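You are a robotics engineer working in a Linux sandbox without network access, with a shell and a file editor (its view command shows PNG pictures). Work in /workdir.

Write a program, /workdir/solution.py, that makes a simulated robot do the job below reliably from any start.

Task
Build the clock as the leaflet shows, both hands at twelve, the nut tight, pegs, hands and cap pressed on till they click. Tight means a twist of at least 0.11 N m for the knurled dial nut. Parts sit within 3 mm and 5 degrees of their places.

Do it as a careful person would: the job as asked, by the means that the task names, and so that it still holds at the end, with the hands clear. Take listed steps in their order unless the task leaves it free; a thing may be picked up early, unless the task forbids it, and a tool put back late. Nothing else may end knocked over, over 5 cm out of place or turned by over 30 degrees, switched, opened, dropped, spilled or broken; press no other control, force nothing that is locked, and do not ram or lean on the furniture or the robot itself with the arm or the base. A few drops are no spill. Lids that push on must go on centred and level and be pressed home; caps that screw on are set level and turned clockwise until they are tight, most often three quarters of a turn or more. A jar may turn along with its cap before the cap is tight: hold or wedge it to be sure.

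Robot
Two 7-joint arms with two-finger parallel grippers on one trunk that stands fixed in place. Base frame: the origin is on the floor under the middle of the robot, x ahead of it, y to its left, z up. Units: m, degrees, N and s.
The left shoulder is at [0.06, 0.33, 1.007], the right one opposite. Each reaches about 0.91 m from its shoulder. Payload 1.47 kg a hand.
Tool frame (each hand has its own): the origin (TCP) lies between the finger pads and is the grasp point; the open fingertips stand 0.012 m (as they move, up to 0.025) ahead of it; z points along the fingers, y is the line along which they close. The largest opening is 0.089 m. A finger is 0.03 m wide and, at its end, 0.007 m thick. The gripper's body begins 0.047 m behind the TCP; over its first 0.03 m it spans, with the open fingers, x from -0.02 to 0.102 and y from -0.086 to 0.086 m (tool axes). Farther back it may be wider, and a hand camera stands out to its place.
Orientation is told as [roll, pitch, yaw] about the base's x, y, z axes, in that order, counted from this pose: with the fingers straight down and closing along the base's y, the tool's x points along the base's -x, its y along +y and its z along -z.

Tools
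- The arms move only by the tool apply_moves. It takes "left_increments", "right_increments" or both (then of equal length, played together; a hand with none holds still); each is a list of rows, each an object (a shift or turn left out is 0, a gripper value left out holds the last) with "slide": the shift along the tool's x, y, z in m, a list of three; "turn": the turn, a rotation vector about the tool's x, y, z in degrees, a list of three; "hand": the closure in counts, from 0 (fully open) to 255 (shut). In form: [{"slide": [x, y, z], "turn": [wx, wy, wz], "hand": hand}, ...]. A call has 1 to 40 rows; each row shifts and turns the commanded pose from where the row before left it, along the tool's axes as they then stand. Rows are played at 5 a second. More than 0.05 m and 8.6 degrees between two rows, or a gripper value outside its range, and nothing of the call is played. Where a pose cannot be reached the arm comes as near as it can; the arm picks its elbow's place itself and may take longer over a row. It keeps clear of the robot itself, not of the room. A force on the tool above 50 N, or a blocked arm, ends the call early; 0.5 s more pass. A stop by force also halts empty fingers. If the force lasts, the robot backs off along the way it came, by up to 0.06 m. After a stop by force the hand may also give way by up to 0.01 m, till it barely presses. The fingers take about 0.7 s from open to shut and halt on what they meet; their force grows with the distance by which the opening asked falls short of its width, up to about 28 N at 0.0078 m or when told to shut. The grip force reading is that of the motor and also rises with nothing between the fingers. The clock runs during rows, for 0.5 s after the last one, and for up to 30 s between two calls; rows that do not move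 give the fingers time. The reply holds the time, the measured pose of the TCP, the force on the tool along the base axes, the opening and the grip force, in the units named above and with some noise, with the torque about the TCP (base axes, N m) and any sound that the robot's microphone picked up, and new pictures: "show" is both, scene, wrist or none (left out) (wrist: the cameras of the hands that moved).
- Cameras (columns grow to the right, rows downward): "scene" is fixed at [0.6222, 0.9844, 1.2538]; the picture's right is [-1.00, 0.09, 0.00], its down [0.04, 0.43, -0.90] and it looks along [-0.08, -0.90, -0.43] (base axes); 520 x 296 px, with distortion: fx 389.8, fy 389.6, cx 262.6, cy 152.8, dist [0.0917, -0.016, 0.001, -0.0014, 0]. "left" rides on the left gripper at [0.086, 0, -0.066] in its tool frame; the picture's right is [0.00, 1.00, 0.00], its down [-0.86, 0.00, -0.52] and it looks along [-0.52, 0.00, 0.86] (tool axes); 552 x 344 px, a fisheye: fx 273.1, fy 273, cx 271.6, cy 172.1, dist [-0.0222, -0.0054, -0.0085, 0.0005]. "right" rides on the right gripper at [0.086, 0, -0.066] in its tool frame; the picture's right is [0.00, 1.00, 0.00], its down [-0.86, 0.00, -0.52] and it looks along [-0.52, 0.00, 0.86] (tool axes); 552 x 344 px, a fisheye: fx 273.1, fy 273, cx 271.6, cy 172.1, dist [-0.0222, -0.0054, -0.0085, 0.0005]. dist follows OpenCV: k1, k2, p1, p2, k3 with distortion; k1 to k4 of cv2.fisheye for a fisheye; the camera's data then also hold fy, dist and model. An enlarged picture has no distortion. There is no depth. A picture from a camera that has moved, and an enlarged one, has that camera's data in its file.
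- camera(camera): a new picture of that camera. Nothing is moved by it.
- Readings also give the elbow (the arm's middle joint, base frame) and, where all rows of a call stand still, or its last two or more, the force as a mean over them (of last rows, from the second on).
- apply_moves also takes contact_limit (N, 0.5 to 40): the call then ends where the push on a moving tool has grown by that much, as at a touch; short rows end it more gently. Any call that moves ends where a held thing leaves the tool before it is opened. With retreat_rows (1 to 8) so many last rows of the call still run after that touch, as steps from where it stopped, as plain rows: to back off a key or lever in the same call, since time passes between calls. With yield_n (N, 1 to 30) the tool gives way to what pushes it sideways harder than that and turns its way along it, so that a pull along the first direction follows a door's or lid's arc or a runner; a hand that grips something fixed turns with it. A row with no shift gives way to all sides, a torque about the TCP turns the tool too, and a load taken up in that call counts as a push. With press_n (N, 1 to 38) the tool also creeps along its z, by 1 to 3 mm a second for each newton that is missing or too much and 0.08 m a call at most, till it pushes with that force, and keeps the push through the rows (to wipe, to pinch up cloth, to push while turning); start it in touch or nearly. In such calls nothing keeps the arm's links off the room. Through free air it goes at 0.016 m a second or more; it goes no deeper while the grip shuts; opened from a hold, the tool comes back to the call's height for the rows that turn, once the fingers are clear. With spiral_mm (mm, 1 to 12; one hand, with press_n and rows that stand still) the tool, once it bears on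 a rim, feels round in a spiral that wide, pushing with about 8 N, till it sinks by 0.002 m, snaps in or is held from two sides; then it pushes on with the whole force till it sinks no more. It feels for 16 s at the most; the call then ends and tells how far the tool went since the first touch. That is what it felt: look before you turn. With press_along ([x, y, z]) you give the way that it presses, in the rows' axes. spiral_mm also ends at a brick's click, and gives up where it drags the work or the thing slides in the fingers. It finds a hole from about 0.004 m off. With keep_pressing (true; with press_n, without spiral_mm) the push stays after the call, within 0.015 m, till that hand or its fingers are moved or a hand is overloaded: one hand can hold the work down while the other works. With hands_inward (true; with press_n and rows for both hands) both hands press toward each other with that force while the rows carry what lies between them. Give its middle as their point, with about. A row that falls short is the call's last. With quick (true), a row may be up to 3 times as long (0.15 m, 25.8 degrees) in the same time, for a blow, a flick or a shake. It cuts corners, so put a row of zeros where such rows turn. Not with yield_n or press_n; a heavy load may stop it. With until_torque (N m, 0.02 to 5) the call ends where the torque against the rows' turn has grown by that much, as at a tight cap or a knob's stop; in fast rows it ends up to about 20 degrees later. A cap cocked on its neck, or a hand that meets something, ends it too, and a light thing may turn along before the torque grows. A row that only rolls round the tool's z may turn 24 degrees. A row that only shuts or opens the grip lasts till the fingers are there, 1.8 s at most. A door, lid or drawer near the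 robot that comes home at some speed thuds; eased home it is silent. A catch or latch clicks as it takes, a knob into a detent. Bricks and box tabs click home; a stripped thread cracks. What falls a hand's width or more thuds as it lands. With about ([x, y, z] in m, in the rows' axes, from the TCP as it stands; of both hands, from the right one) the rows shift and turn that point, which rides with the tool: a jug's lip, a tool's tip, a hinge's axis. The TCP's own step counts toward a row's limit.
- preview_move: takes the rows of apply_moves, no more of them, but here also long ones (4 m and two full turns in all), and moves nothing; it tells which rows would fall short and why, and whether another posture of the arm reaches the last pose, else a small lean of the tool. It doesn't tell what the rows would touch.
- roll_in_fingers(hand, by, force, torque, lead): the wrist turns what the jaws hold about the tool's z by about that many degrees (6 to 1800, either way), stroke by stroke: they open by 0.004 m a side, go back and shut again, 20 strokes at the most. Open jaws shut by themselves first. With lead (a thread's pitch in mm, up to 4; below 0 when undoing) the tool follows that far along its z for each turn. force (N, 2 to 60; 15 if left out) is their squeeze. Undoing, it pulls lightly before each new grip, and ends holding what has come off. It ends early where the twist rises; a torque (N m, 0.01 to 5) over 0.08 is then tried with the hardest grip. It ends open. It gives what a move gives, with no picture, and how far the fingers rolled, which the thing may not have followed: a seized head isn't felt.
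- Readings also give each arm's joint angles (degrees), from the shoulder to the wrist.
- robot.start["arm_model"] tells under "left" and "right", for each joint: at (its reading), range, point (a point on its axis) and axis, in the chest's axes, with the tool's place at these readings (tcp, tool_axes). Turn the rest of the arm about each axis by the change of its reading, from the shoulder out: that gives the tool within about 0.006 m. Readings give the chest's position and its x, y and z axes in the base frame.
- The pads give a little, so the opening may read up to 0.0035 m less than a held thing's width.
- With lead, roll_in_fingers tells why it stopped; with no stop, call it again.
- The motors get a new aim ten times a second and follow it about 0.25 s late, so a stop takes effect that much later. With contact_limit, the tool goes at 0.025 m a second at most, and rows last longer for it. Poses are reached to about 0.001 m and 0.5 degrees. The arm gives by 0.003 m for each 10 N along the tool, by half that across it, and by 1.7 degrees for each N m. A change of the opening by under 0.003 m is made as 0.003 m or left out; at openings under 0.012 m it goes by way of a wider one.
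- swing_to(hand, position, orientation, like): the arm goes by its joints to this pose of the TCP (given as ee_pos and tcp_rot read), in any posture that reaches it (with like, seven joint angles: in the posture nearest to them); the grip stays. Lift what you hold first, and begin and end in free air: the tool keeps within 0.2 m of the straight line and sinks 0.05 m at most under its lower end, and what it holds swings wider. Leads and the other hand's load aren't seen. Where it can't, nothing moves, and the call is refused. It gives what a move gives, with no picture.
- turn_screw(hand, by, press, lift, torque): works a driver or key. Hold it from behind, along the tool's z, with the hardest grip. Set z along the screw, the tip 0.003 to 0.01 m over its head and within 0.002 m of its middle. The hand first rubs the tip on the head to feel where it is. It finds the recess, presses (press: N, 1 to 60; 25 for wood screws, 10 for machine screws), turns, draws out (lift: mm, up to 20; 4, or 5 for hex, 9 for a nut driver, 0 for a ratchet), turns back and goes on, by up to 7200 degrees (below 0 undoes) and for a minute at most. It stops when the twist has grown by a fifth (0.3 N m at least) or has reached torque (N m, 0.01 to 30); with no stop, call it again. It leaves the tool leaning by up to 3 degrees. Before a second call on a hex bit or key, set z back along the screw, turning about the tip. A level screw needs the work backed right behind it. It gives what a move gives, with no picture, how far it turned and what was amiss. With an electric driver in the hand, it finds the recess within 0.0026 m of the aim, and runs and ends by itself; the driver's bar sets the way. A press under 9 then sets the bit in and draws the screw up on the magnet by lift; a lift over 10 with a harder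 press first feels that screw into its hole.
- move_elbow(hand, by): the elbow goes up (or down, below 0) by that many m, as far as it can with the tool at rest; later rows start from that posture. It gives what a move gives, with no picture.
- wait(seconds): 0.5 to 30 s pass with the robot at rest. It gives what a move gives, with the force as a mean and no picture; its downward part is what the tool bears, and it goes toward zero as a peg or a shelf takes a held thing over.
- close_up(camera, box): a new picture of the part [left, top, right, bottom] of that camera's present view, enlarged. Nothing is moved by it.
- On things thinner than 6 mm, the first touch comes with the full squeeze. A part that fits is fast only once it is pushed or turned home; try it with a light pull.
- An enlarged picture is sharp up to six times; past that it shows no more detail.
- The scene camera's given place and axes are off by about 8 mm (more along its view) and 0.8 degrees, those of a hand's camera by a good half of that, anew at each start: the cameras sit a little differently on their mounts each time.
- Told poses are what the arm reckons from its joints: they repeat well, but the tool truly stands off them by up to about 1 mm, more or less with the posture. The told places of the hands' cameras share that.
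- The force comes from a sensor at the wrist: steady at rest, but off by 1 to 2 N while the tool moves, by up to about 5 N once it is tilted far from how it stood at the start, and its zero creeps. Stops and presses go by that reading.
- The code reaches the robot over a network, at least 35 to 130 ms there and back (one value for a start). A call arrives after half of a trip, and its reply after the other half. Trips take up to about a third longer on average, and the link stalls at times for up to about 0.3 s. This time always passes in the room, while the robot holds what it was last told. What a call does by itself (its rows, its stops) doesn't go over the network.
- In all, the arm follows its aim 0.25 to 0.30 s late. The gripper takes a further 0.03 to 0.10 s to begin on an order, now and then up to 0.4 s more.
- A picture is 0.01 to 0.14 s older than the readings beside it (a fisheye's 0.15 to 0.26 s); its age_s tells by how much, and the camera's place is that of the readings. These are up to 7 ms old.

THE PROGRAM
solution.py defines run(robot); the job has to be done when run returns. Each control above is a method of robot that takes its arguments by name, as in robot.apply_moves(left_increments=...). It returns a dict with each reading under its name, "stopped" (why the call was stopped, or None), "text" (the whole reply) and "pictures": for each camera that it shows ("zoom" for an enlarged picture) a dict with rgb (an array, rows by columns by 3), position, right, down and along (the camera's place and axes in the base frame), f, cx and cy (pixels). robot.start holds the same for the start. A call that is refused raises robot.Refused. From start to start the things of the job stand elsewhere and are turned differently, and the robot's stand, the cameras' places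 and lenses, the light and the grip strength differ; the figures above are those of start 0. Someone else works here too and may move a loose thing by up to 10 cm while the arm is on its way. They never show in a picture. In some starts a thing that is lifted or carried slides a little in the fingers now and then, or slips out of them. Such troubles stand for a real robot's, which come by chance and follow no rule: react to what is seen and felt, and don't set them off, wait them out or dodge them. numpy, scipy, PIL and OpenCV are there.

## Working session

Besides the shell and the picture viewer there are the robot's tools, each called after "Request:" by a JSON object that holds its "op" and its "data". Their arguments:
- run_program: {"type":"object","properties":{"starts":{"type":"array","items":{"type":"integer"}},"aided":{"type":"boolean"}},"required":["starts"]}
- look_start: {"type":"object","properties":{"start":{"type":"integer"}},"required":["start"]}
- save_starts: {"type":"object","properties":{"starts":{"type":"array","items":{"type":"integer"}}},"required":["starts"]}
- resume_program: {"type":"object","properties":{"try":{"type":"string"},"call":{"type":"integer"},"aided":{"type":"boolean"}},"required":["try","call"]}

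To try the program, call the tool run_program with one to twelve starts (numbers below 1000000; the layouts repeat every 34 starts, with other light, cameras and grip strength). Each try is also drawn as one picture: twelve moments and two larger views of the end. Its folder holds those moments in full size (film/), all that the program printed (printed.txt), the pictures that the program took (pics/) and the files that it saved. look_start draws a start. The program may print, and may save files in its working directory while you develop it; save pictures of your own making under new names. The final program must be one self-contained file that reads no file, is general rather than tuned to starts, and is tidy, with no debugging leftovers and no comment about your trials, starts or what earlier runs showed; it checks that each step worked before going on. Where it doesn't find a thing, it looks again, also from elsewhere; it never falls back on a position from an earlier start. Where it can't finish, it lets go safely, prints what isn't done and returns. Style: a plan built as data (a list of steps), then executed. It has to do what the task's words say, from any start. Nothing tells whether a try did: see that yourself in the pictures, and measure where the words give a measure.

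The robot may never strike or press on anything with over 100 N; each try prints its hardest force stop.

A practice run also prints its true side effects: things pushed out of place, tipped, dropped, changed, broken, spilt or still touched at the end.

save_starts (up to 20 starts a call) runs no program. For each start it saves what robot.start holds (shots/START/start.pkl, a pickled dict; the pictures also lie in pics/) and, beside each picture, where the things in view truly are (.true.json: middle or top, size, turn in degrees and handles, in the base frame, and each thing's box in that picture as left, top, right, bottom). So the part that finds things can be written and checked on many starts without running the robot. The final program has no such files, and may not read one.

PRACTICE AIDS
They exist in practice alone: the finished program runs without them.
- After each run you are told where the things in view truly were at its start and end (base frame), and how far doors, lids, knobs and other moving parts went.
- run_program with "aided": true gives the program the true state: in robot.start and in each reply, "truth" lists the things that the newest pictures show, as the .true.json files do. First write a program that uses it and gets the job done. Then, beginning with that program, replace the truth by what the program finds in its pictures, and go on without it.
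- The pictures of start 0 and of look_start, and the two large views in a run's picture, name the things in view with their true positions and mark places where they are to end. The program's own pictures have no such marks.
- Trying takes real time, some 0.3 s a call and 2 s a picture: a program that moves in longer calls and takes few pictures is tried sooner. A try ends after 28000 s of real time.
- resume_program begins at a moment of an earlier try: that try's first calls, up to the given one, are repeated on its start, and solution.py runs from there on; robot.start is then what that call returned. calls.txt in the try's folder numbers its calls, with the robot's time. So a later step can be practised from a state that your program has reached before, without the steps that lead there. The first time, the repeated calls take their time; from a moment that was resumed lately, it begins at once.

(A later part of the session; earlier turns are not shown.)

View /workdir/v/a.png

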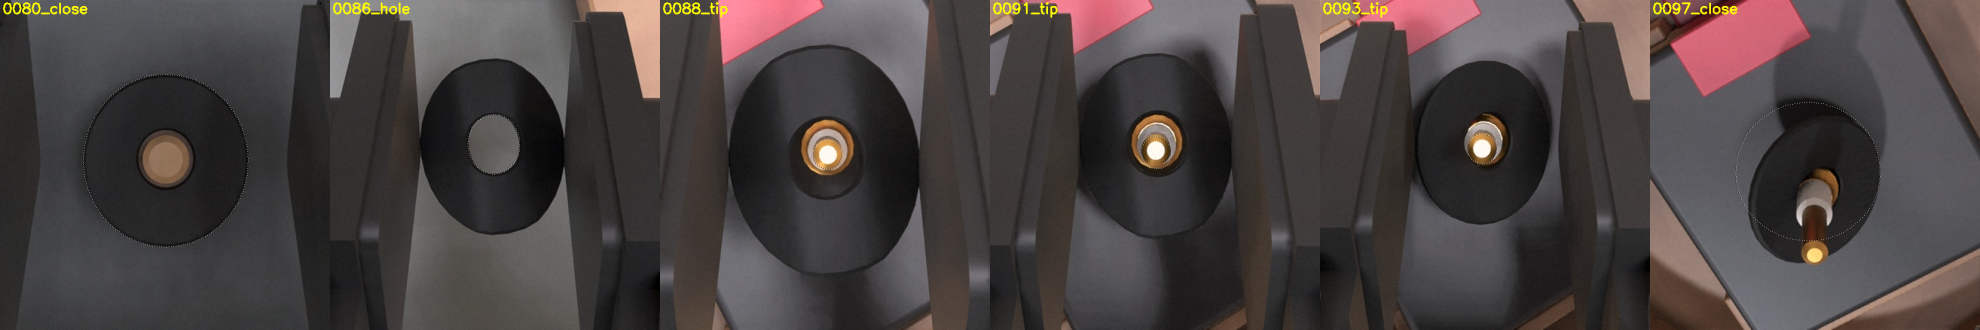

